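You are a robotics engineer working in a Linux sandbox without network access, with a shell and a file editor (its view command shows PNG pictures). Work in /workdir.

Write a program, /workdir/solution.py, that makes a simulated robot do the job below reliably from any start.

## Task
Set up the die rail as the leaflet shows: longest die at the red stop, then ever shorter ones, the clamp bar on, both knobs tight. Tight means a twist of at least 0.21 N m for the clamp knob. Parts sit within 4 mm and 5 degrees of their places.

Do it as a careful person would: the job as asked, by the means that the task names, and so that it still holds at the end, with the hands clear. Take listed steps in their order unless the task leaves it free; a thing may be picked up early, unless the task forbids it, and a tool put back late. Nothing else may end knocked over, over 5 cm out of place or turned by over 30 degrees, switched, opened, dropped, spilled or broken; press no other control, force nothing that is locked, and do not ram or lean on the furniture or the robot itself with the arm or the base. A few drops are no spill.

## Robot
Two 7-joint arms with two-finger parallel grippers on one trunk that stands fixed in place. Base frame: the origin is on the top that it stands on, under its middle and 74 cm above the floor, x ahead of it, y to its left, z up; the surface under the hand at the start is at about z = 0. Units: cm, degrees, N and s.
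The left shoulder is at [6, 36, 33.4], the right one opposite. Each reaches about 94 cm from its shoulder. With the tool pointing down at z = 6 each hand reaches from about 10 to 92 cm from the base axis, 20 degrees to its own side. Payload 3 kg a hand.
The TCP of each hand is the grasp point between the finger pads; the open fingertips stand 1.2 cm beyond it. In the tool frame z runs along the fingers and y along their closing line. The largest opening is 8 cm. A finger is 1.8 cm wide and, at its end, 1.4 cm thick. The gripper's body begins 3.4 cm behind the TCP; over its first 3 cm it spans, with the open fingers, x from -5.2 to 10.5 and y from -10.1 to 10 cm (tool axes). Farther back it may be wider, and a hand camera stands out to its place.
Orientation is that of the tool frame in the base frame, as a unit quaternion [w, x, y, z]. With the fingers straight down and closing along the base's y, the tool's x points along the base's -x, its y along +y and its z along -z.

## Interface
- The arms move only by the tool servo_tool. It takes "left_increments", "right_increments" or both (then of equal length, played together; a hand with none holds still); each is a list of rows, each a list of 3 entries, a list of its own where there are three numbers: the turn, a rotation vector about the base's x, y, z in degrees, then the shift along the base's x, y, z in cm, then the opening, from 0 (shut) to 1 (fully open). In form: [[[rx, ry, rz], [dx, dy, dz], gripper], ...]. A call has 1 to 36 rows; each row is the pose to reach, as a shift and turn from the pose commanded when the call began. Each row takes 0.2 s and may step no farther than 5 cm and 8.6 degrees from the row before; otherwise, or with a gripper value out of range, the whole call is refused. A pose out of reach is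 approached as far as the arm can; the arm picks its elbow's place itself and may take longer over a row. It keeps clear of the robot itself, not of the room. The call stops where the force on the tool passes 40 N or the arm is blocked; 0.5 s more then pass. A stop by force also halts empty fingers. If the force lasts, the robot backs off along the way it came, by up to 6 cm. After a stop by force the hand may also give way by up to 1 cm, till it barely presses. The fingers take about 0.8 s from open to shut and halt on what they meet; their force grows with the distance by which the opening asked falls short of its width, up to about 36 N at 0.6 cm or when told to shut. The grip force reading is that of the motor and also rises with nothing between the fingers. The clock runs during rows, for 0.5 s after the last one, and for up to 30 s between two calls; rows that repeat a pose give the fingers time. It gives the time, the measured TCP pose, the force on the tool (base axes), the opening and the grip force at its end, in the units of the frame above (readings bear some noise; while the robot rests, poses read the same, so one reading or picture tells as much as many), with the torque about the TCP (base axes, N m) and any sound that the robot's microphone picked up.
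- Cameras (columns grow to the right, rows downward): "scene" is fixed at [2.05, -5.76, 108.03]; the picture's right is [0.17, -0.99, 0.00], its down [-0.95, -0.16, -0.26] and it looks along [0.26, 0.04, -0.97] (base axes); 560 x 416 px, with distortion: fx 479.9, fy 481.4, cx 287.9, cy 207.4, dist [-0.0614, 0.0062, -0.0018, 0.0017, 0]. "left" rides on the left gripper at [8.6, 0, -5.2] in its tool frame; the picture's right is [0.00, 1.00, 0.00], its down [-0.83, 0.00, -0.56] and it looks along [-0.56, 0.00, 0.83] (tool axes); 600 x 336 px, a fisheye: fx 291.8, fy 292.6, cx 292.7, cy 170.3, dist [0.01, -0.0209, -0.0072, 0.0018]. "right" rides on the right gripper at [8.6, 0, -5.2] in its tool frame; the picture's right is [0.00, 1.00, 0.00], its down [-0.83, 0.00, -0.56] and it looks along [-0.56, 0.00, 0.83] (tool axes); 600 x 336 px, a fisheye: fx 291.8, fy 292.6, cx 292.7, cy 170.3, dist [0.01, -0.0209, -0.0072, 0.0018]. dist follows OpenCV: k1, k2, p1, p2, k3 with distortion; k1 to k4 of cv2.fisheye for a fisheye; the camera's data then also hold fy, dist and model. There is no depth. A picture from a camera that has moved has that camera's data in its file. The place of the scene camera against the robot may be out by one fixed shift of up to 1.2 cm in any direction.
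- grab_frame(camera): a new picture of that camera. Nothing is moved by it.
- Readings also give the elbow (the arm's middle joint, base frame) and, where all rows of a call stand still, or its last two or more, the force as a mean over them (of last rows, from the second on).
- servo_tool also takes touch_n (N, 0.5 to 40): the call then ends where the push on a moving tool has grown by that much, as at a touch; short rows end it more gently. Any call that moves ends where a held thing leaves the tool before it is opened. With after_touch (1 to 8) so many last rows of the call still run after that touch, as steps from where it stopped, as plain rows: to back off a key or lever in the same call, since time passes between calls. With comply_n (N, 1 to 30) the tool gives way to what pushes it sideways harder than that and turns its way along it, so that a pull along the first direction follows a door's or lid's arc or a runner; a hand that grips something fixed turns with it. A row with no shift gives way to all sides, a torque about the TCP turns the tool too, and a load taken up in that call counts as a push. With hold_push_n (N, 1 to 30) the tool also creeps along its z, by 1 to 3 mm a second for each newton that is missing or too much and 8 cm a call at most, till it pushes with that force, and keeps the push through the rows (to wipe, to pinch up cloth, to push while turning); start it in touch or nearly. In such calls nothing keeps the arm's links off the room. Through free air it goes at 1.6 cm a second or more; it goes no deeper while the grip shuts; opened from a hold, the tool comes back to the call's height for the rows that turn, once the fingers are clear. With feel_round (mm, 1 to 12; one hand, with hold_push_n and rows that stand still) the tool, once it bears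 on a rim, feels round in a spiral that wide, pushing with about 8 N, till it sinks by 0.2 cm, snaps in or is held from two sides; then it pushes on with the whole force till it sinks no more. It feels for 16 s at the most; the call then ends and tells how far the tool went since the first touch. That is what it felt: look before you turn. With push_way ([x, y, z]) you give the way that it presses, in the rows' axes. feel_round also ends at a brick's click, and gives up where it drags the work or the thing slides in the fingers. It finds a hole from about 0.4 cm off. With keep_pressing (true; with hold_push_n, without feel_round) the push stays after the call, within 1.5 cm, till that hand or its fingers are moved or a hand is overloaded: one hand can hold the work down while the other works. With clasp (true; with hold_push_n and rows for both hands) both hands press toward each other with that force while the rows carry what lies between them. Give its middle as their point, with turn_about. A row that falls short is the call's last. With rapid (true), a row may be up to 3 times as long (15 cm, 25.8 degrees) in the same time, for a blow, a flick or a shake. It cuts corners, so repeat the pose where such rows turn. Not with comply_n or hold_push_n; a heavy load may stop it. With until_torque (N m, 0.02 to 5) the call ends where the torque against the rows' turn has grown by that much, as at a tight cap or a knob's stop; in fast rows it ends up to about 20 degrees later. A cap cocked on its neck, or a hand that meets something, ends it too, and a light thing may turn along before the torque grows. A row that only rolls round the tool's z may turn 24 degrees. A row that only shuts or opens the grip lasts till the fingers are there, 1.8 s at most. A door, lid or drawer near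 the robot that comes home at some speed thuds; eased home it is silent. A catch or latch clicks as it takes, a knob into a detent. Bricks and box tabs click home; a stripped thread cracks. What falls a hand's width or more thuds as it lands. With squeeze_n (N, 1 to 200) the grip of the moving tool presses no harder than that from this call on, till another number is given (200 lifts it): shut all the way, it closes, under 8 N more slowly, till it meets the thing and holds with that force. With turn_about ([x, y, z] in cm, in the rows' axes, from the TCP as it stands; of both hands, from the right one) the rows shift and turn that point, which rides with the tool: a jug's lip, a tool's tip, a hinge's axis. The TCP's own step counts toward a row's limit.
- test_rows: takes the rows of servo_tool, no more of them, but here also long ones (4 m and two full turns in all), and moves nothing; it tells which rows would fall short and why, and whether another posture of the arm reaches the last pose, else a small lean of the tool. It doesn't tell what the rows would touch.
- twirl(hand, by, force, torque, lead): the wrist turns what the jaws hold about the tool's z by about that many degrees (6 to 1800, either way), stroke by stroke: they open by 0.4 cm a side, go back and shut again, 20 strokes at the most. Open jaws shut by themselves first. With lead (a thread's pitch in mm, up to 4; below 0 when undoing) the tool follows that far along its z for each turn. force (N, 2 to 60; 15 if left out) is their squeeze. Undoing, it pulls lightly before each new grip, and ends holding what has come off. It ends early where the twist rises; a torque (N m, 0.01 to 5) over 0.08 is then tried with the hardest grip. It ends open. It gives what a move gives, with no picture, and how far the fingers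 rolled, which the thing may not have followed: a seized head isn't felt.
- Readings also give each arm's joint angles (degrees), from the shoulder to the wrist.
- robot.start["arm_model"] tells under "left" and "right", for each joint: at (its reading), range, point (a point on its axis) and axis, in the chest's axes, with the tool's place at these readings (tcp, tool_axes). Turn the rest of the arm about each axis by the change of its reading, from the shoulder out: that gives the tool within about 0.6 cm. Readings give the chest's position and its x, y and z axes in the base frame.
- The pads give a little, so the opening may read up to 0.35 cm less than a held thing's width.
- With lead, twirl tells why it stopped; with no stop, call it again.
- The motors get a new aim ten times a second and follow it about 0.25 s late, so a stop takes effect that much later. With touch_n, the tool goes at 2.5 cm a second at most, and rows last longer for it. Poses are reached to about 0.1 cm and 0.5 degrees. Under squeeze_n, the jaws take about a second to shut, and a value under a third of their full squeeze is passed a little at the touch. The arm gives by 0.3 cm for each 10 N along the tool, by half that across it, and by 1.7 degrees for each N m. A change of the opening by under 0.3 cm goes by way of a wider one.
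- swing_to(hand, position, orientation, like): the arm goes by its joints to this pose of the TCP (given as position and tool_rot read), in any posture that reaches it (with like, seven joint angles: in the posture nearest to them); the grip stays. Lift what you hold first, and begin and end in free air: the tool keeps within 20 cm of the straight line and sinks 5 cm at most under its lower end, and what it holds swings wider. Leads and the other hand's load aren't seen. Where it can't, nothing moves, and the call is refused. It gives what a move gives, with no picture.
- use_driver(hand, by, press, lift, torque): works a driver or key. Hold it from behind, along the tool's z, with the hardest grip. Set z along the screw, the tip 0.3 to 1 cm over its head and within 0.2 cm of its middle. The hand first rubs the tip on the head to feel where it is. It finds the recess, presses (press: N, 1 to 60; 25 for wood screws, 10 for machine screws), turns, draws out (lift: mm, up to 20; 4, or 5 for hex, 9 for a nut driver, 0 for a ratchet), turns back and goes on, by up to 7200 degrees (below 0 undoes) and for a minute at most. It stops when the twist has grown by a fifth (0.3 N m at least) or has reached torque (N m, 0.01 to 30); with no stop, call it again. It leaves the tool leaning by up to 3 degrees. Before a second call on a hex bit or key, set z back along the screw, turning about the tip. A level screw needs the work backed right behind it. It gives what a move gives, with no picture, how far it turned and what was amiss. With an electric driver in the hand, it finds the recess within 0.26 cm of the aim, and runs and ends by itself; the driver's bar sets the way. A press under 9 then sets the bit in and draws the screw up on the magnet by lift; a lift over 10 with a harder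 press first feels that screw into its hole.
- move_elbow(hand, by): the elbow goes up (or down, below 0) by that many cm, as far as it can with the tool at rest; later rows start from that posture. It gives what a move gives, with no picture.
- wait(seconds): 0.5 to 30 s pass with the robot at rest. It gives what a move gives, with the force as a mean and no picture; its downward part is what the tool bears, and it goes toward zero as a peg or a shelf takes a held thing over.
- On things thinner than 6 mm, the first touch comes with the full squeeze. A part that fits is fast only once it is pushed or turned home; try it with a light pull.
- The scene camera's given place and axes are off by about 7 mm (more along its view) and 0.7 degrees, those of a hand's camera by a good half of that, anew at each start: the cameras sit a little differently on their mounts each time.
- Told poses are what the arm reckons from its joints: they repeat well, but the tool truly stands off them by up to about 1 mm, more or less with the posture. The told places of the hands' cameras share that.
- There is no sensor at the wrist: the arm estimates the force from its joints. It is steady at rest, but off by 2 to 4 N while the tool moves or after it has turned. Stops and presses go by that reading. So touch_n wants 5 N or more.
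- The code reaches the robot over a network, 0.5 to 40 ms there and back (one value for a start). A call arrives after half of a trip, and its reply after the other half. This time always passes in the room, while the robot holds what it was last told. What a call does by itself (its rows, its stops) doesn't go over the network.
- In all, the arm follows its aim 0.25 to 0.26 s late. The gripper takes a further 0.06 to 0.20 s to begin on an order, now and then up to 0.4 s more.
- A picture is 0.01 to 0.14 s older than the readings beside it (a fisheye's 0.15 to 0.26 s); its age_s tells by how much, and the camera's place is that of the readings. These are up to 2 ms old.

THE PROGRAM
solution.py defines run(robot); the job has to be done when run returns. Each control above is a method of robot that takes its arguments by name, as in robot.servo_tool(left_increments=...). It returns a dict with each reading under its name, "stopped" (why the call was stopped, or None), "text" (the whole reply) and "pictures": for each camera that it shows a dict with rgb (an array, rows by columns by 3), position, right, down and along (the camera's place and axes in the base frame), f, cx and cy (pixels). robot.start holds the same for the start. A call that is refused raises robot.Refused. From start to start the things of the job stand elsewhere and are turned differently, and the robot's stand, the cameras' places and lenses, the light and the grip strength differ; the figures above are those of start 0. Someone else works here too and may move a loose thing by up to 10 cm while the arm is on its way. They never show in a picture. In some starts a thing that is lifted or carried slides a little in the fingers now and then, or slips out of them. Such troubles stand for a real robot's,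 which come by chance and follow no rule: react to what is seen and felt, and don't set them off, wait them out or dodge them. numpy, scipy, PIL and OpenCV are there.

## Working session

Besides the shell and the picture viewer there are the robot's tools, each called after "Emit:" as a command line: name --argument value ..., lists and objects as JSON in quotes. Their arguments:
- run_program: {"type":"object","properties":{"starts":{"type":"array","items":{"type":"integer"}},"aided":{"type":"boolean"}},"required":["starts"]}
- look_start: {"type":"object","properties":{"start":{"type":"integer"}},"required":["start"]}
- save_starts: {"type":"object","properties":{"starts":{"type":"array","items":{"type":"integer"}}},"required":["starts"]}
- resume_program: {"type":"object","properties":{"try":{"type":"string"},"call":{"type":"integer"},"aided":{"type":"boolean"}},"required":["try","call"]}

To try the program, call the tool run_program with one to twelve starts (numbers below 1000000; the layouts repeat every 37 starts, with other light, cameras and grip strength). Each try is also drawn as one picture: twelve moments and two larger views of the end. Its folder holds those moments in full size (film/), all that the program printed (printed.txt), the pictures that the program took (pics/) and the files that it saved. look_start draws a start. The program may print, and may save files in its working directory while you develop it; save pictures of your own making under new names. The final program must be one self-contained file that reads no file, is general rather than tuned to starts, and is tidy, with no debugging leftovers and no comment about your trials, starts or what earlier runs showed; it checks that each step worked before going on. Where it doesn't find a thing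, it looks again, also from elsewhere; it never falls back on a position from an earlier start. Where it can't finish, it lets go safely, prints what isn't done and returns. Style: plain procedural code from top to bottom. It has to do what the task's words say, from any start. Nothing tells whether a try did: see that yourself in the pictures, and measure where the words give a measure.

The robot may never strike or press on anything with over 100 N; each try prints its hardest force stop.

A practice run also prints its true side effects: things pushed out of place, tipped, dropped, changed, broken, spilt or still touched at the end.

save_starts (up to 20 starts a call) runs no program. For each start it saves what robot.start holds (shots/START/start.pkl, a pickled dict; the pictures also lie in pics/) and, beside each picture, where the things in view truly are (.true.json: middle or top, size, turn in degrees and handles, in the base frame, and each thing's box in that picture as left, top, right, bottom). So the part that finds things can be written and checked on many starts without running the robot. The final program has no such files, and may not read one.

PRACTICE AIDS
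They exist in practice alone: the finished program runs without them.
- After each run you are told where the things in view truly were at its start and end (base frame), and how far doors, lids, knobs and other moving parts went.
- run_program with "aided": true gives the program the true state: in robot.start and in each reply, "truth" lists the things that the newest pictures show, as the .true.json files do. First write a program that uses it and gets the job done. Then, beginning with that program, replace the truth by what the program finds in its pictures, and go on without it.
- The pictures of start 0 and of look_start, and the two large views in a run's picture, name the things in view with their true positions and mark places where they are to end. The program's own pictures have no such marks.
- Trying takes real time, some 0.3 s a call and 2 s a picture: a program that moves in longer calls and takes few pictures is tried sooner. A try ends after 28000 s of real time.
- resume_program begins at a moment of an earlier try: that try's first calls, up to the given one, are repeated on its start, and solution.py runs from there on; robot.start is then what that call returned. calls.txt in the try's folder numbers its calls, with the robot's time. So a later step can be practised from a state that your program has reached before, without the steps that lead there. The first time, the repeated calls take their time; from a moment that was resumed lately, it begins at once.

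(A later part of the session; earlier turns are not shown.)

```bash
cd /workdir && diff -r src_v2 src; cat src/p0_head.py src/p1_arm.py src/p2_plan.py
```

```text
diff -r src_v2/p0_head.py src/p0_head.py
10a11
> from scipy.optimize import linear_sum_assignment
diff -r src_v2/p1_arm.py src/p1_arm.py
13a14,15
> GIVE = 0.012  # cm for each N across the tool
> LONGEST_HOP = np.array([55, 55, 55, 55, 55, 55, 90])
31a34,38
> # How near the middles of two balls may come; the robot keeps further off the arms' pillars (balls 0 to 7).
> BALLS_APART = BALL_RADIUS[:, None] + BALL_RADIUS + 0.5
> BALLS_APART[:-2, :8] += 0.9
> BALLS_APART[-2:, :8] -= 1.5
> PILLAR_RADIUS = 10.3
72c79
<         roll = np.degrees(np.arcsin(back[:, 2] / span[:, 0]))
---
>         twist = np.degrees(np.arcsin(back[:, 2] / span[:, 0]))
74c81
<     for fifth in (roll, 180 - roll):
---
>     for fifth in (twist, 180 - twist):
diff -r src_v2/p2_plan.py src/p2_plan.py
57a58,60
>     if any(norm((part - SHOULDER[hand])[:, :2], axis=1).min() < PILLAR_RADIUS
>            for part in (body, fingers) for hand in HANDS):
>         return 0
68c71
<     own = (own - BALL_RADIUS[WRIST_BALLS, None] - BALL_RADIUS[LOWER_BALLS]).min((1, 2))
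---
>     own = (own - BALLS_APART[np.ix_(WRIST_BALLS, LOWER_BALLS)]).min((1, 2))
71,72c74,75
<     apart = (np.sqrt(np.maximum(squares, 0)) - BALL_RADIUS[:, None] - BALL_RADIUS).min((1, 2))
<     return np.minimum(room, np.minimum(own, apart) - 0.5)
---
>     apart = (np.sqrt(np.maximum(squares, 0)) - BALLS_APART).min((1, 2))
>     return np.minimum(room, np.minimum(own, apart))
80c83,84
<     return (6 * (tight ** 2).sum(-1) + stretched ** 2 + (joints[..., 2] / 90) ** 2
---
>     folded = np.clip(20 - joints[..., 5], 0, None) / 10
>     return (6 * (tight ** 2).sum(-1) + stretched ** 2 + folded ** 2 + (joints[..., 2] / 90) ** 2
84c88,93
< def best_posture(hand, poses, solid, other_joints=PARKED, start=None):
---
> def shun(hand, posture):
>     """Note a posture that did not work out: its pose is avoided, and given up the second time."""
>     state["shunned"][hand].append(tool_pose(hand, posture))
> 
> 
> def best_posture(hand, poses, solid, other_joints=PARKED):
86,88c95,99
<     firsts = latest = postures(hand, poses[0])
<     if start is not None:
<         firsts = latest = firsts[np.abs(firsts - start).max(1) < 12]
---
>     failures = sum(norm((old - poses[0])[:3, 3]) < 3 and norm(rotation_vector(old @ inv(poses[0]))) < 15
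>                    for old in state["shunned"][hand])
>     if failures > 1:
>         return None, np.inf
>     latest = postures(hand, poses[0])
102,105c113,116
<     order = np.argsort(costs)
<     order = np.union1d(order[:16:2], order[::max(1, len(order) // 16)])
<     gaps = arm_gap(hand, stages[:, order].reshape(-1, 7), solid, other_joints).reshape(len(poses), -1).min(0)
<     costs = np.where(gaps > 1, costs[order] + np.clip(4 - gaps, 0, None) ** 2 / 3, np.inf)
---
>     tried = np.argsort(costs)
>     tried = np.union1d(tried[:16:2], tried[::max(1, len(tried) // 16)])
>     gaps = arm_gap(hand, stages[:, tried].reshape(-1, 7), solid, other_joints).reshape(len(poses), -1).min(0)
>     costs = np.where(gaps > 1, costs[tried] + np.clip(4 - gaps, 0, None) ** 2 / 3, np.inf)
108c119
<     return stages[0, order[costs.argmin()]], costs.min()
---
>     return stages[0, tried[costs.argmin()]], costs.min() + 4 * failures
123,124c134,135
< def find_way(hand, start, goal):
<     """Postures that lead to the goal by straight, clear steps of the joints."""
---
> def find_way(hand, start, goal, shortest):
>     """Postures that lead to the goal by straight, clear steps of the joints: the shortest way or another."""
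143c154
<     if clear(start, goal):
---
>     if shortest and clear(start, goal):
147c158
<     detours = [None] + [(1 - share) * middle + share * PARKED for share in (0.3, 0.6, 1)]
---
>     detours = [None] + [(1 - share) * middle + share * PARKED for share in (0.3, 0.6, 1)] if shortest else []
156c167
<     raise Setback(f"no clear way for the {hand} arm")
---
>     return []
192a204,208
>     if len(targets) == 2 and state["held"]["left"]:  # two hands on the bar must not pull against each other
>         needs = np.array([(targets[hand] - pose_of(hand))[1, 3] for hand in HANDS])
>         gives = np.array([GIVE * state["now"][hand + "_force"][1] for hand in HANDS])
>         changes = (needs.mean() - needs) + (gives - gives.mean())
>         targets = {hand: shift(y=change) @ targets[hand] for hand, change in zip(HANDS, changes)}
199c215
<     return order("servo_tool", **{name: each + each[-1:] for name, each in rows.items()}, **options)
---
>     return order("servo_tool", **{key: each + each[-1:] for key, each in rows.items()}, **options)
219a236,249
> def hop(hand, joints):
>     """Swing an arm to a posture nearby; returns whether the robot found its way."""
>     pose = tool_pose(hand, joints)
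>     x, y, z, w = Rotation.from_matrix(pose[:3, :3]).as_quat().tolist()
>     try:
>         stopped = order("swing_to", hand=hand, position=pose[:3, 3].tolist(), orientation=[w, x, y, z],
>                         like=joints.tolist())
>     except Setback:
>         return False
>     if stopped and (state["held"][hand] or "left the tool" not in stopped):  # a slip may be reported late
>         raise Setback(f"the {hand} arm was stopped on its way: {stopped}")
>     return not stopped
> 
> 
221c251
<     """Take an arm through free air to a posture."""
---
>     """Take an arm through free air to a posture, in hops so short that they keep to the way planned."""
224,230c254,261
<     for joints in find_way(hand, joints_of(hand), goal):
<         pose = tool_pose(hand, joints)
<         x, y, z, w = Rotation.from_matrix(pose[:3, :3]).as_quat().tolist()
<         stopped = order("swing_to", hand=hand, position=pose[:3, 3].tolist(), orientation=[w, x, y, z],
<                         like=joints.tolist())
<         if stopped:
<             raise Setback(f"the {hand} arm was stopped on its way: {stopped}")
---
>     for attempt in range(4):
>         way = [joints_of(hand)] + find_way(hand, joints_of(hand), goal, attempt == 0)
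>         hops = [joints for a, b in zip(way, way[1:])
>                 for joints in np.linspace(a, b, int(np.abs((b - a) / LONGEST_HOP).max()) + 2)[1:]]
>         if hops and all(hop(hand, joints) for joints in hops):
>             return
>     shun(hand, goal)
>     raise Setback(f"the {hand} arm finds no way")
diff -r src_v2/p3_see.py src/p3_see.py
71c71
<     view = {"hand": hand, "rgb": picture["rgb"].astype(np.float32), "tool": pose_of(hand),
---
>     view = {"hand": hand, "rgb": picture["rgb"], "tool": pose_of(hand),
86c86,87
<     red, green, blue = np.moveaxis(cv2.GaussianBlur(view["rgb"], (0, 0), 0.7), 2, 0)
---
>     rgb = view["rgb"].astype(np.float32)
>     red, green, blue = np.moveaxis(cv2.GaussianBlur(rgb, (0, 0), 0.7), 2, 0)
97,99c98,100
<     around = cv2.blur(plain * light, (61, 61)) / (cv2.blur(plain, (61, 61)) + 1e-3)
<     view["bare"] = plain * np.clip((light / (around + 1) - 0.75) / 0.2, 0, 1)
<     tones = cv2.GaussianBlur(np.log(view["rgb"] + 25), (0, 0), 0.7) @ ((0.33, -0.8), (0.33, 0), (0.33, 0.8))
---
>     nearby = cv2.blur(plain * light, (61, 61)) / (cv2.blur(plain, (61, 61)) + 1e-3)
>     view["bare"] = plain * np.clip((light / (nearby + 1) - 0.75) / 0.2, 0, 1)
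>     tones = cv2.GaussianBlur(np.log(rgb + 25), (0, 0), 0.7) @ ((0.33, -0.8), (0.33, 0), (0.33, 0.8))
102c103,105
<     view["grain"] = ((right ** 2 - down ** 2).sum(2) / power, 2 * (right * down).sum(2) / power)
---
>     grain = np.dstack([(right ** 2 - down ** 2).sum(2) / power, 2 * (right * down).sum(2) / power])
>     view["grain"] = np.round(100 * grain).astype(np.int8)
>     view["soft grain"] = cv2.GaussianBlur(grain * view["open"][..., None], (0, 0), 1.2).astype(np.float16)
121a125,130
> def between_pixels(image, pixels):
>     """The channels of an image at fractional pixels."""
>     return np.stack([map_coordinates(channel, np.moveaxis(pixels[..., ::-1], -1, 0), float, order=1, mode="nearest")
>                      for channel in np.moveaxis(image, 2, 0)], -1)
> 
> 
178,179c187,188
<         enter, leave = np.minimum(first, second).max(1), np.maximum(first, second).min(1)
<         hidden |= (enter < leave) & (leave > 0) & (enter < 1)
---
>         enter, emerge = np.minimum(first, second).max(1), np.maximum(first, second).min(1)
>         hidden |= (enter < emerge) & (emerge > 0) & (enter < 1)
217c226
<         straight, slanting = (map_coordinates(image, pixels[:, ::-1].T, order=1) for image in view["grain"])
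---
>         straight, slanting = between_pixels(view["grain"], pixels).T / 100
223,224c232,233
< def best_offset(view, trials, offsets, others):
<     """Of some trial things, each at many offsets: the one whose edges lie best on those of a picture.
---
> def best_offsets(views, trials, offsets, others, bias=0.0):
>     """Trial things, each at the offset where its edges lie best on those of the pictures; the best first.
226c235
<     Earlier trials and smaller offsets are slightly preferred.
---
>     A bias favours earlier trials and smaller offsets.
228,229c237
<     grain = np.dstack([cv2.GaussianBlur(image * view["open"], (0, 0), 1.2) for image in view["grain"]])
<     best = (-np.inf, trials[0])
---
>     found = []
231,239c239,249
<         index, share, _, tangent = (part[::2] for part in visible_edges(view, thing, others, 60))
<         pixels = project(view, carry(thing["pose"], edge_points(thing, index, share)) + offsets[:, None])
<         columns, rows = np.moveaxis(np.clip(np.round(pixels).astype(int), 0, np.array(grain.shape[1::-1]) - 1), 2, 0)
<         wanted = np.stack([tangent[:, 1] ** 2 - tangent[:, 0] ** 2, -2 * tangent.prod(1)], 1)
<         scores = (grain[rows, columns] * wanted).sum((1, 2)) / max(len(index), 20)
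<         scores -= 0.005 * rank + 0.02 * norm(offsets, axis=1)
<         if scores.max() > best[0]:
<             best = (scores.max(), {**thing, "pose": shift(*offsets[scores.argmax()]) @ thing["pose"]})
<     return best[1]
---
>         total, count = np.zeros(len(offsets)), 0
>         for view in views:
>             index, share, _, tangent = (part[::2] for part in visible_edges(view, thing, others, 60))
>             pixels = project(view, carry(thing["pose"], edge_points(thing, index, share)) + offsets[:, None])
>             columns, rows = np.clip(np.round(pixels).astype(int), 0, np.array(view["open"].shape[::-1]) - 1).T
>             wanted = np.stack([tangent[:, 1] ** 2 - tangent[:, 0] ** 2, -2 * tangent.prod(1)], 1)
>             total += np.einsum("poi,pi->o", view["soft grain"][rows, columns], wanted)
>             count += len(index)
>         scores = total / max(count, 20) - bias * (rank / 4 + norm(offsets, axis=1))
>         found.append((scores.max(), {**thing, "pose": shift(*offsets[scores.argmax()]) @ thing["pose"]}))
>     return [thing for _, thing in sorted(found, key=lambda option: -option[0])]
253,254c263
<     rgb = np.stack([map_coordinates(view["rgb"][..., i], spots[..., ::-1].reshape(-1, 2).T, order=1, mode="nearest")
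<                     .reshape(spots.shape[:3]).mean(2) for i in range(3)], -1)
---
>     rgb = between_pixels(view["rgb"], spots).mean(2)
305,306c314,321
<     rise = abs(pose[2, 0]) * values[3] / 2
<     return {**thing, "pose": shift(z=rise) @ pose, "length": thing["length"] + values[3]}
---
>     lift = abs(pose[2, 0]) * values[3] / 2
>     return {**thing, "pose": shift(z=lift) @ pose, "length": thing["length"] + values[3]}
> 
> 
> def tumbled(thing, values):
>     """A thing shifted and turned about its middle in all six ways."""
>     middle = centre(thing)
>     return {**thing, "pose": shift(*middle) @ nudge(values) @ shift(*-middle) @ thing["pose"]}
309,312c324,337
< def calibrate(views, rail, others):
<     """Fit the rail and how each camera sits on its hand to pictures from many sides."""
<     spread = np.array([3, 3, 5] + 2 * ([0.15] * 3 + [0.15] * 3))
<     values = np.concatenate([np.zeros(3), state["mount"]["left"], state["mount"]["right"]])
---
> def off_centre(views):
>     """How far to the side the pictures of one hand show the middle between its open fingers."""
>     across = np.linspace(-6.6, 6.6, 661)
>     points = lattice([0.9], across, np.arange(-0.5, 1.2, 0.1)).reshape(len(across), -1, 3)
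>     profile = np.mean([map_coordinates(view["light"], project(view, carry(view["tool"], points)).T[::-1], order=1)
>                        for view in views], (0, 1))
>     steep = np.abs(gaussian_filter1d(profile, 1.5, order=1)) * (np.abs(across) > 3.3)
>     return across[np.convolve(steep, steep, "same").argmax()] / 2
> 
> 
> def calibrate(views, rail, mounts):
>     """Fit the rail and how each camera sits on its hand to pictures; returns both and each picture's error."""
>     spread = np.array([3, 3, 5] + [0.15] * 12)
>     values = np.concatenate([np.zeros(3), *mounts])
318,321c343,346
<     for search in (7, 6, 5, 4, 3, 2, 2):
<         matches = [(view, match_edges(view, adopt(values), others, search, 55)) for view in views]
<         matches = [(view, edge_points(rail, index, share), pixels, normal)
<                    for view, (index, share, pixels, normal, _) in matches]
---
>     def errors(values):
>         pose = adopt(values)["pose"]
>         return [((project(view, carry(pose, edge_points(rail, index, share))) - pixels) * normal).sum(1)
>                 for view, (index, share, pixels, normal, _) in zip(views, matches)]
323,330c348,353
<         def misses(values):
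<             pose = adopt(values)["pose"]
<             return np.concatenate([((project(view, carry(pose, points)) - pixels) * normal).sum(1)
<                                    for view, points, pixels, normal in matches])
< 
<         values = solve(misses, values, spread, max(0.8, search / 3))
<     error = np.median(np.abs(misses(values)))
<     return adopt(values), error
---
>     for search in (7, 6, 5, 4, 3, 2, 2):
>         matches = [match_edges(view, adopt(values), [], search, 55) for view in views]
>         values = solve(lambda values: np.concatenate(errors(values)), values, spread, max(0.8, search / 3))
>     matches = [match_edges(view, adopt(values), [], 4, 55) for view in views]
>     medians = [np.median(np.abs(error)) if len(error) else np.inf for error in errors(values)]
>     return adopt(values), values[3:].reshape(2, 6), medians
diff -r src_v2/p4_find.py src/p4_find.py
5c5
< GRID = np.stack(np.meshgrid(np.arange(6, 72, 0.5), np.arange(-90, 90, 0.5), [0], indexing="ij"), -1)[:, :, 0]
---
> GRID = np.stack(np.meshgrid(np.arange(0, 80, 0.5), np.arange(-90, 90, 0.5), [0], indexing="ij"), -1)[:, :, 0]
7c7
<          "knob": {"foot": np.eye(4), "side": turn("y", 90), "head": turn("x", 180)},
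---
>          "knob": {tilt: turn("y", tilt) for tilt in (0, 15, 60, 90, 105, 180)},
120,121c120,121
<             prop = carry(thing["pose"] @ turn("y", -LEAFLET_LEAN), pieces([((4, -22, 0), (21, 22, 7)),
<                                                                            ((11, -22, 0), (21, 22, 26))], 9))
---
>             prop = pieces([((x, -22, 0), (21, 22, z)) for x, z in ((0.5, 0.8), (4, 7), (11, 26))], 9)
< truncated lines 294-992 >
...ES, 0.65)


def link_frames(hand, joints):
    """Places and rotations of the seven links and the tool, for one posture or many."""
    angles = np.asarray(joints) * JOINT_SIGN[hand] + JOINT_ZERO
    rotation = np.broadcast_to(np.eye(3), angles.shape[:-1] + (3, 3))
    place, places, rotations = SHOULDER[hand], [], []
    for i in range(7):
        place = place + rotation @ LINK_OFFSET[i]
        rotation = rotation @ LINK_TWIST[i] @ spin(2, angles[..., i])
        places.append(place)
        rotations.append(rotation)
    places.append(place + rotation[..., 2] * TOOL_LENGTH)
    rotations.append(rotation @ spin(2, 180))
    return np.stack(places, -2), np.stack(rotations, -3)


def tool_pose(hand, joints):
    places, rotations = link_frames(hand, joints)
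    return frame(rotations[-1], places[-1])


def postures(hand, pose):
    """All postures that reach a pose, in steps of the last joint."""
    last = np.arange(JOINT_LOW[6] + 1, JOINT_HIGH[6], 3.0) * JOINT_SIGN[hand][6]
    wrist_axes = pose[:3, :3] @ spin(2, 180 - last) @ LINK_TWIST[6].T
    wrist = pose[:3, 3] - TOOL_LENGTH * pose[:3, 2] - LINK_OFFSET[6, 0] * wrist_axes[:, :, 0]
    back = np.einsum("nji,nj->ni", wrist_axes, SHOULDER[hand] - wrist)
    upper, fore = LINK_OFFSET[2] - LINK_OFFSET[3], LINK_OFFSET[4]
    with np.errstate(invalid="ignore"):
        bend = np.arccos((upper @ upper + fore @ fore - (back ** 2).sum(1)) / (2 * norm(upper) * norm(fore)))
        fourth = np.degrees(bend) + heading(upper) - heading(fore)
        span = spin(2, -fourth) @ upper - fore
        twist = np.degrees(np.arcsin(back[:, 2] / span[:, 0]))
    found = []
    for fifth in (twist, 180 - twist):
        sixth = heading((span[:, 0] * np.cos(np.radians(fifth)), span[:, 1])) - heading(back.T)
        chain = (LINK_TWIST[3] @ spin(2, fourth) @ LINK_TWIST[4] @ spin(2, fifth)
                 @ LINK_TWIST[5] @ spin(2, sixth))
        axes = wrist_axes @ np.swapaxes(chain, 1, 2)
        for side in (1, -1):
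            first = heading(side * axes[:, :2, 2].T)
            second = side * np.degrees(np.arccos(np.clip(axes[:, 2, 2], -1, 1)))
            third = heading((-side * axes[:, 2, 0], side * axes[:, 2, 1]))
            found.append(np.stack([first, second, third, fourth, fifth, sixth, last], 1))
    middle = (JOINT_LOW + JOINT_HIGH) / 2
    joints = wrap((np.concatenate(found) - JOINT_ZERO) * JOINT_SIGN[hand] - middle) + middle
    return joints[((joints > JOINT_LOW + 2) & (joints < JOINT_HIGH - 2)).all(1)]


def ball_places(hand, joints):
    places, rotations = link_frames(hand, joints)
    middles = BALLS[:, 1:4] * np.where((BALL_LINK == 4)[:, None] & (hand == "left"), (1, -1, 1), 1)
    return places[..., BALL_LINK, :] + np.einsum("...nij,nj->...ni", rotations[..., BALL_LINK, :, :], middles)


# ---------------------------------------------------------------- clearances and ways

# The robot's middle post and the feet of its arms.
ROBOT_BOXES = np.array([((-8, -5.3, 0), (5.2, 5.3, 14.5)), ((-14, -4, 0), (0, 4, 70)),
                        ((-10, 26.5, 0), (7, 45.5, 2)), ((-10, -45.5, 0), (7, -26.5, 2))], float)


def obstacles(things, stand=ROBOT_BOXES):
    """The boxes of things and of the robot's stand, as arrays of axes, middles and half sizes."""
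    parts = [(np.eye(4), box) for box in stand]
    for thing in things:
        pose = thing["pose"]
        if thing["kind"] == "leaflet":
            parts.append((pose @ turn("y", -LEAFLET_LEAN), np.array(((12, -21, 0), (20, 21, 20)))))
        parts += [(pose, box) for box in boxes(thing)]
    return (np.reshape([pose[:3, :3] for pose, _ in parts], (-1, 3, 3)),
            np.reshape([carry(pose, box.mean(0)) for pose, box in parts], (-1, 3)),
            np.reshape([(box[1] - box[0]) / 2 for _, box in parts], (-1, 3)))


def all_but(*left_out):
    return [thing for thing in state["things"] if not any(thing is other for other in left_out)]


def things_of(kind, fitted=False):
    return [thing for thing in state["things"] if thing["kind"] == kind and thing.get("fitted", False) == fitted]


def box_gaps(points, solid):
    """Distance from each point to each box; below zero inside it."""
    axes, middles, halves = solid
    local = (points.reshape(-1, 3) @ np.hstack(axes)).reshape(-1, len(axes), 3)
    outside = np.abs(local - np.einsum("ni,nij->nj", middles, axes)) - halves
    gaps = np.sqrt((np.maximum(outside, 0) ** 2).sum(2)) + np.minimum(outside.max(2), 0)
    return gaps.reshape(points.shape[:-1] + (len(axes),))


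def cloud_gap(points, solid, cap=4.0):
    """Least distance from some points to the boxes, up to a cap."""
    axes, middles, halves = solid
    reach = np.einsum("nij,nj->ni", np.abs(axes), halves) + cap
    near = ((middles + reach > points.min(0)) & (middles - reach < points.max(0))).all(1)
    if not near.any():
        return cap
    return min(cap, box_gaps(points, (axes[near], middles[near], halves[near])).min())


def finger_points(opening):
    one = FINGER + (0, opening / 2, 0)
    return np.concatenate([one, one * (1, -1, 1)])


def hand_gap(pose, opening, solid):
    """Clearance of a hand; the fingers, whose place is known best, count as 0.3 cm slimmer."""
    body, fingers = carry(pose, HAND_BODY), carry(pose, finger_points(opening))
    if any(norm((part - SHOULDER[hand])[:, :2], axis=1).min() < PILLAR_RADIUS
           for part in (body, fingers) for hand in HANDS):
        return 0
    return min(cloud_gap(body, solid), body[:, 2].min(),
               cloud_gap(fingers, solid) + 0.3, fingers[:, 2].min() + 0.5)


def arm_gap(hand, joints, solid, other_joints, balls=ARM_BALLS):
    """Clearance of an arm from the table, the boxes, itself and the other arm, for each posture."""
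    places = ball_places(hand, joints)
    some = places[:, balls]
    room = (np.minimum(box_gaps(some, solid).min(2), some[..., 2]) - BALL_RADIUS[balls]).min(1)
    own = norm(places[:, WRIST_BALLS, None] - places[:, None, LOWER_BALLS], axis=3)
    own = (own - BALLS_APART[np.ix_(WRIST_BALLS, LOWER_BALLS)]).min((1, 2))
    others = ball_places(OTHER[hand], other_joints)
    squares = (places ** 2).sum(2)[..., None] + (others ** 2).sum(1) - 2 * places @ others.T
    apart = (np.sqrt(np.maximum(squares, 0)) - BALLS_APART).min((1, 2))
    return np.minimum(room, np.minimum(own, apart))


def awkwardness(joints):
    """How far postures are from a relaxed one, with room at every joint."""
    room = np.minimum(joints - JOINT_LOW, JOINT_HIGH - joints)
    tight = np.clip((25, 20, 25, 14, 25, 20, 20) - room, 0, None) / (25, 20, 25, 14, 25, 20, 20)
    stretched = np.clip(50 - joints[..., 3], 0, None) / 15
    folded = np.clip(20 - joints[..., 5], 0, None) / 10
    return (6 * (tight ** 2).sum(-1) + stretched ** 2 + folded ** 2 + (joints[..., 2] / 90) ** 2
            + (joints[..., 4] / 90) ** 2 + 0.3 * (joints[..., 0] / 90) ** 2)


def shun(hand, posture):
    """Note a posture that did not work out: its pose is avoided, and given up the second time."""
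    state["shunned"][hand].append(tool_pose(hand, posture))


def best_posture(hand, poses, solid, other_joints=PARKED):
    """The best posture for the first pose from which the others follow smoothly, and its cost."""
    failures = sum(norm((old - poses[0])[:3, 3]) < 3 and norm(rotation_vector(old @ inv(poses[0]))) < 15
                   for old in state["shunned"][hand])
    if failures > 1:
        return None, np.inf
    latest = postures(hand, poses[0])
    stages = [latest]
    for pose in poses[1:]:
        options = postures(hand, pose)
        if not len(options) or not len(latest):
            return None, np.inf
        steps = norm(latest[:, None] - options, axis=2)
        smooth = steps.min(1) < 45
        latest = options[steps.argmin(1)[smooth]]
        stages = [stage[smooth] for stage in stages] + [latest]
    if not len(latest):
        return None, np.inf
    stages = np.array(stages)
    costs = awkwardness(stages).max(0)
    tried = np.argsort(costs)
    tried = np.union1d(tried[:16:2], tried[::max(1, len(tried) // 16)])
    gaps = arm_gap(hand, stages[:, tried].reshape(-1, 7), solid, other_joints).reshape(len(poses), -1).min(0)
    costs = np.where(gaps > 1, costs[tried] + np.clip(4 - gaps, 0, None) ** 2 / 3, np.inf)
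    if not np.isfinite(costs.min()):
        return None, np.inf
    return stages[0, tried[costs.argmin()]], costs.min() + 4 * failures


def way_gaps(hand, joints, solid):
    """Clearance of the whole arm and of what it holds, for each posture."""
    gaps = arm_gap(hand, joints, solid, joints_of(OTHER[hand]), np.arange(8, len(BALLS)))
    held = state["held"][hand]
    if held:
        places, rotations = link_frames(hand, joints)
        points = carry(held["in_hand"], box_surface(boxes(held), 3))
        points = points @ np.swapaxes(rotations[:, -1], 1, 2) + places[:, -1:]
        gaps = np.minimum(gaps, np.minimum(box_gaps(points, solid).min(2), points[..., 2]).min(1))
    return gaps


def find_way(hand, start, goal, shortest):
    """Postures that lead to the goal by straight, clear steps of the joints: the shortest way or another."""
    solid = obstacles(all_but(*state["held"].values()))
    ends = np.array([start, goal])
    end_gaps = way_gaps(hand, ends, solid)

    def clear(a, b):
        line = np.linspace(a, b, int(np.abs(b - a).max() / 3) + 2)
        from_ends = np.abs(line[:, None] - ends).max(2)
        needed = np.minimum(3, (np.minimum(end_gaps, 3) - 0.4 + from_ends / 25).min(1))
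        return (way_gaps(hand, line, solid) > needed).all()

    def raised(joints):
        found = [joints]
        for height in (6, 14):
            options = postures(hand, shift(z=height) @ tool_pose(hand, joints))
            if len(options):
                found.append(options[norm(options - joints, axis=1).argmin()])
        return [option for option in found if option is joints or clear(joints, option)]

    if shortest and clear(start, goal):
        return [goal]
    firsts, lasts = raised(start), raised(goal)
    middle = (start + goal) / 2
    detours = [None] + [(1 - share) * middle + share * PARKED for share in (0.3, 0.6, 1)] if shortest else []
    detours += list(np.clip(middle + state["random"].normal(0, 1, (150, 7)) * np.linspace(15, 70, 150)[:, None],
                            JOINT_LOW + 15, JOINT_HIGH - 15))
    for detour in detours:
        for first, last in itertools.product(firsts, lasts) if detour is None else [(firsts[-1], lasts[-1])]:
            stops = [first] + ([] if detour is None else [detour]) + [last]
            if all(clear(a, b) for a, b in zip(stops, stops[1:])):
                way = stops + [goal]
                return [b for a, b in zip([start] + way, way) if np.abs(b - a).max() > 0.5]
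    return []


# ---------------------------------------------------------------- moving

def joints_of(hand):
    return np.array(state["now"][hand + "_joint angles"])


def pose_of(hand):
    w, x, y, z = state["now"][hand + "_tool_rot"]
    return frame(Rotation.from_quat((x, y, z, w)).as_matrix(), state["now"][hand + "_position"])


def opening_of(hand):
    return state["now"][hand + "_gripper_width"]


def order(control, **arguments):
    """Call a control of the robot and keep its readings; returns why it stopped, if it did."""
    robot = state["robot"]
    try:
        state["now"] = {**state["now"], **getattr(robot, control)(**arguments)}
    except robot.Refused as refusal:
        raise Setback(f"{control} was refused: {refusal}") from None
    return state["now"]["stopped"]


def rows_to(hand, target, count):
    here = pose_of(hand)
    rotation, offset = rotation_vector(target @ inv(here)), target[:3, 3] - here[:3, 3]
    return [[(rotation * i / count).tolist(), (offset * i / count).tolist(), state["grip"][hand] / 8]
            for i in range(1, count + 1)]


def glide(targets, step=2.5, **options):
    """Move hands in straight lines to their targets, a step per row; returns why it stopped."""
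    if len(targets) == 2 and state["held"]["left"]:  # two hands on the bar must not pull against each other
        needs = np.array([(targets[hand] - pose_of(hand))[1, 3] for hand in HANDS])
        gives = np.array([GIVE * state["now"][hand + "_force"][1] for hand in HANDS])
        changes = (needs.mean() - needs) + (gives - gives.mean())
        targets = {hand: shift(y=change) @ targets[hand] for hand, change in zip(HANDS, changes)}
    count = 1
    for hand, target in targets.items():
        here = pose_of(hand)
        count = max(count, norm(target[:3, 3] - here[:3, 3]) / step, norm(rotation_vector(target @ inv(here))) / 6)
    count = min(34, int(np.ceil(count)))
    rows = {hand + "_increments": rows_to(hand, target, count) for hand, target in targets.items()}
    return order("servo_tool", **{key: each + each[-1:] for key, each in rows.items()}, **options)


def feel(targets, step, force):
    """Glide up to a touch; returns whether there was one. Joint friction can feign it, so it must repeat."""
    for _ in range(5):
        before = {hand: pose_of(hand)[:3, 3] for hand in targets}
        if not glide(targets, step, touch_n=force):
            return False
        if max(norm(pose_of(hand)[:3, 3] - before[hand]) for hand in targets) < 0.1:
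            break
    return True


def set_grip(openings, **options):
    """Set the fingers of hands to openings in cm; 0 grips."""
    state["grip"].update(openings)
    rows = {hand + "_increments": [[[0, 0, 0], [0, 0, 0], opening / 8]] * 2 for hand, opening in openings.items()}
    order("servo_tool", **rows, **options)


def hop(hand, joints):
    """Swing an arm to a posture nearby; returns whether the robot found its way."""
    pose = tool_pose(hand, joints)
    x, y, z, w = Rotation.from_matrix(pose[:3, :3]).as_quat().tolist()
    try:
        stopped = order("swing_to", hand=hand, position=pose[:3, 3].tolist(), orientation=[w, x, y, z],
                        like=joints.tolist())
    except Setback:
        return False
    if stopped and (state["held"][hand] or "left the tool" not in stopped):  # a slip may be reported late
        raise Setback(f"the {hand} arm was stopped on its way: {stopped}")
    return not stopped


def swing(hand, goal):
    """Take an arm through free air to a posture, in hops so short that they keep to the way planned."""
    if np.abs(joints_of(hand) - goal).max() < 1:
        return
    for attempt in range(4):
        way = [joints_of(hand)] + find_way(hand, joints_of(hand), goal, attempt == 0)
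        hops = [joints for a, b in zip(way, way[1:])
                for joints in np.linspace(a, b, int(np.abs((b - a) / LONGEST_HOP).max()) + 2)[1:]]
        if hops and all(hop(hand, joints) for joints in hops):
            return
    shun(hand, goal)
    raise Setback(f"the {hand} arm finds no way")


def park(hand):
    if np.abs(joints_of(hand) - PARKED).max() > 12:
        swing(hand, PARKED)
```

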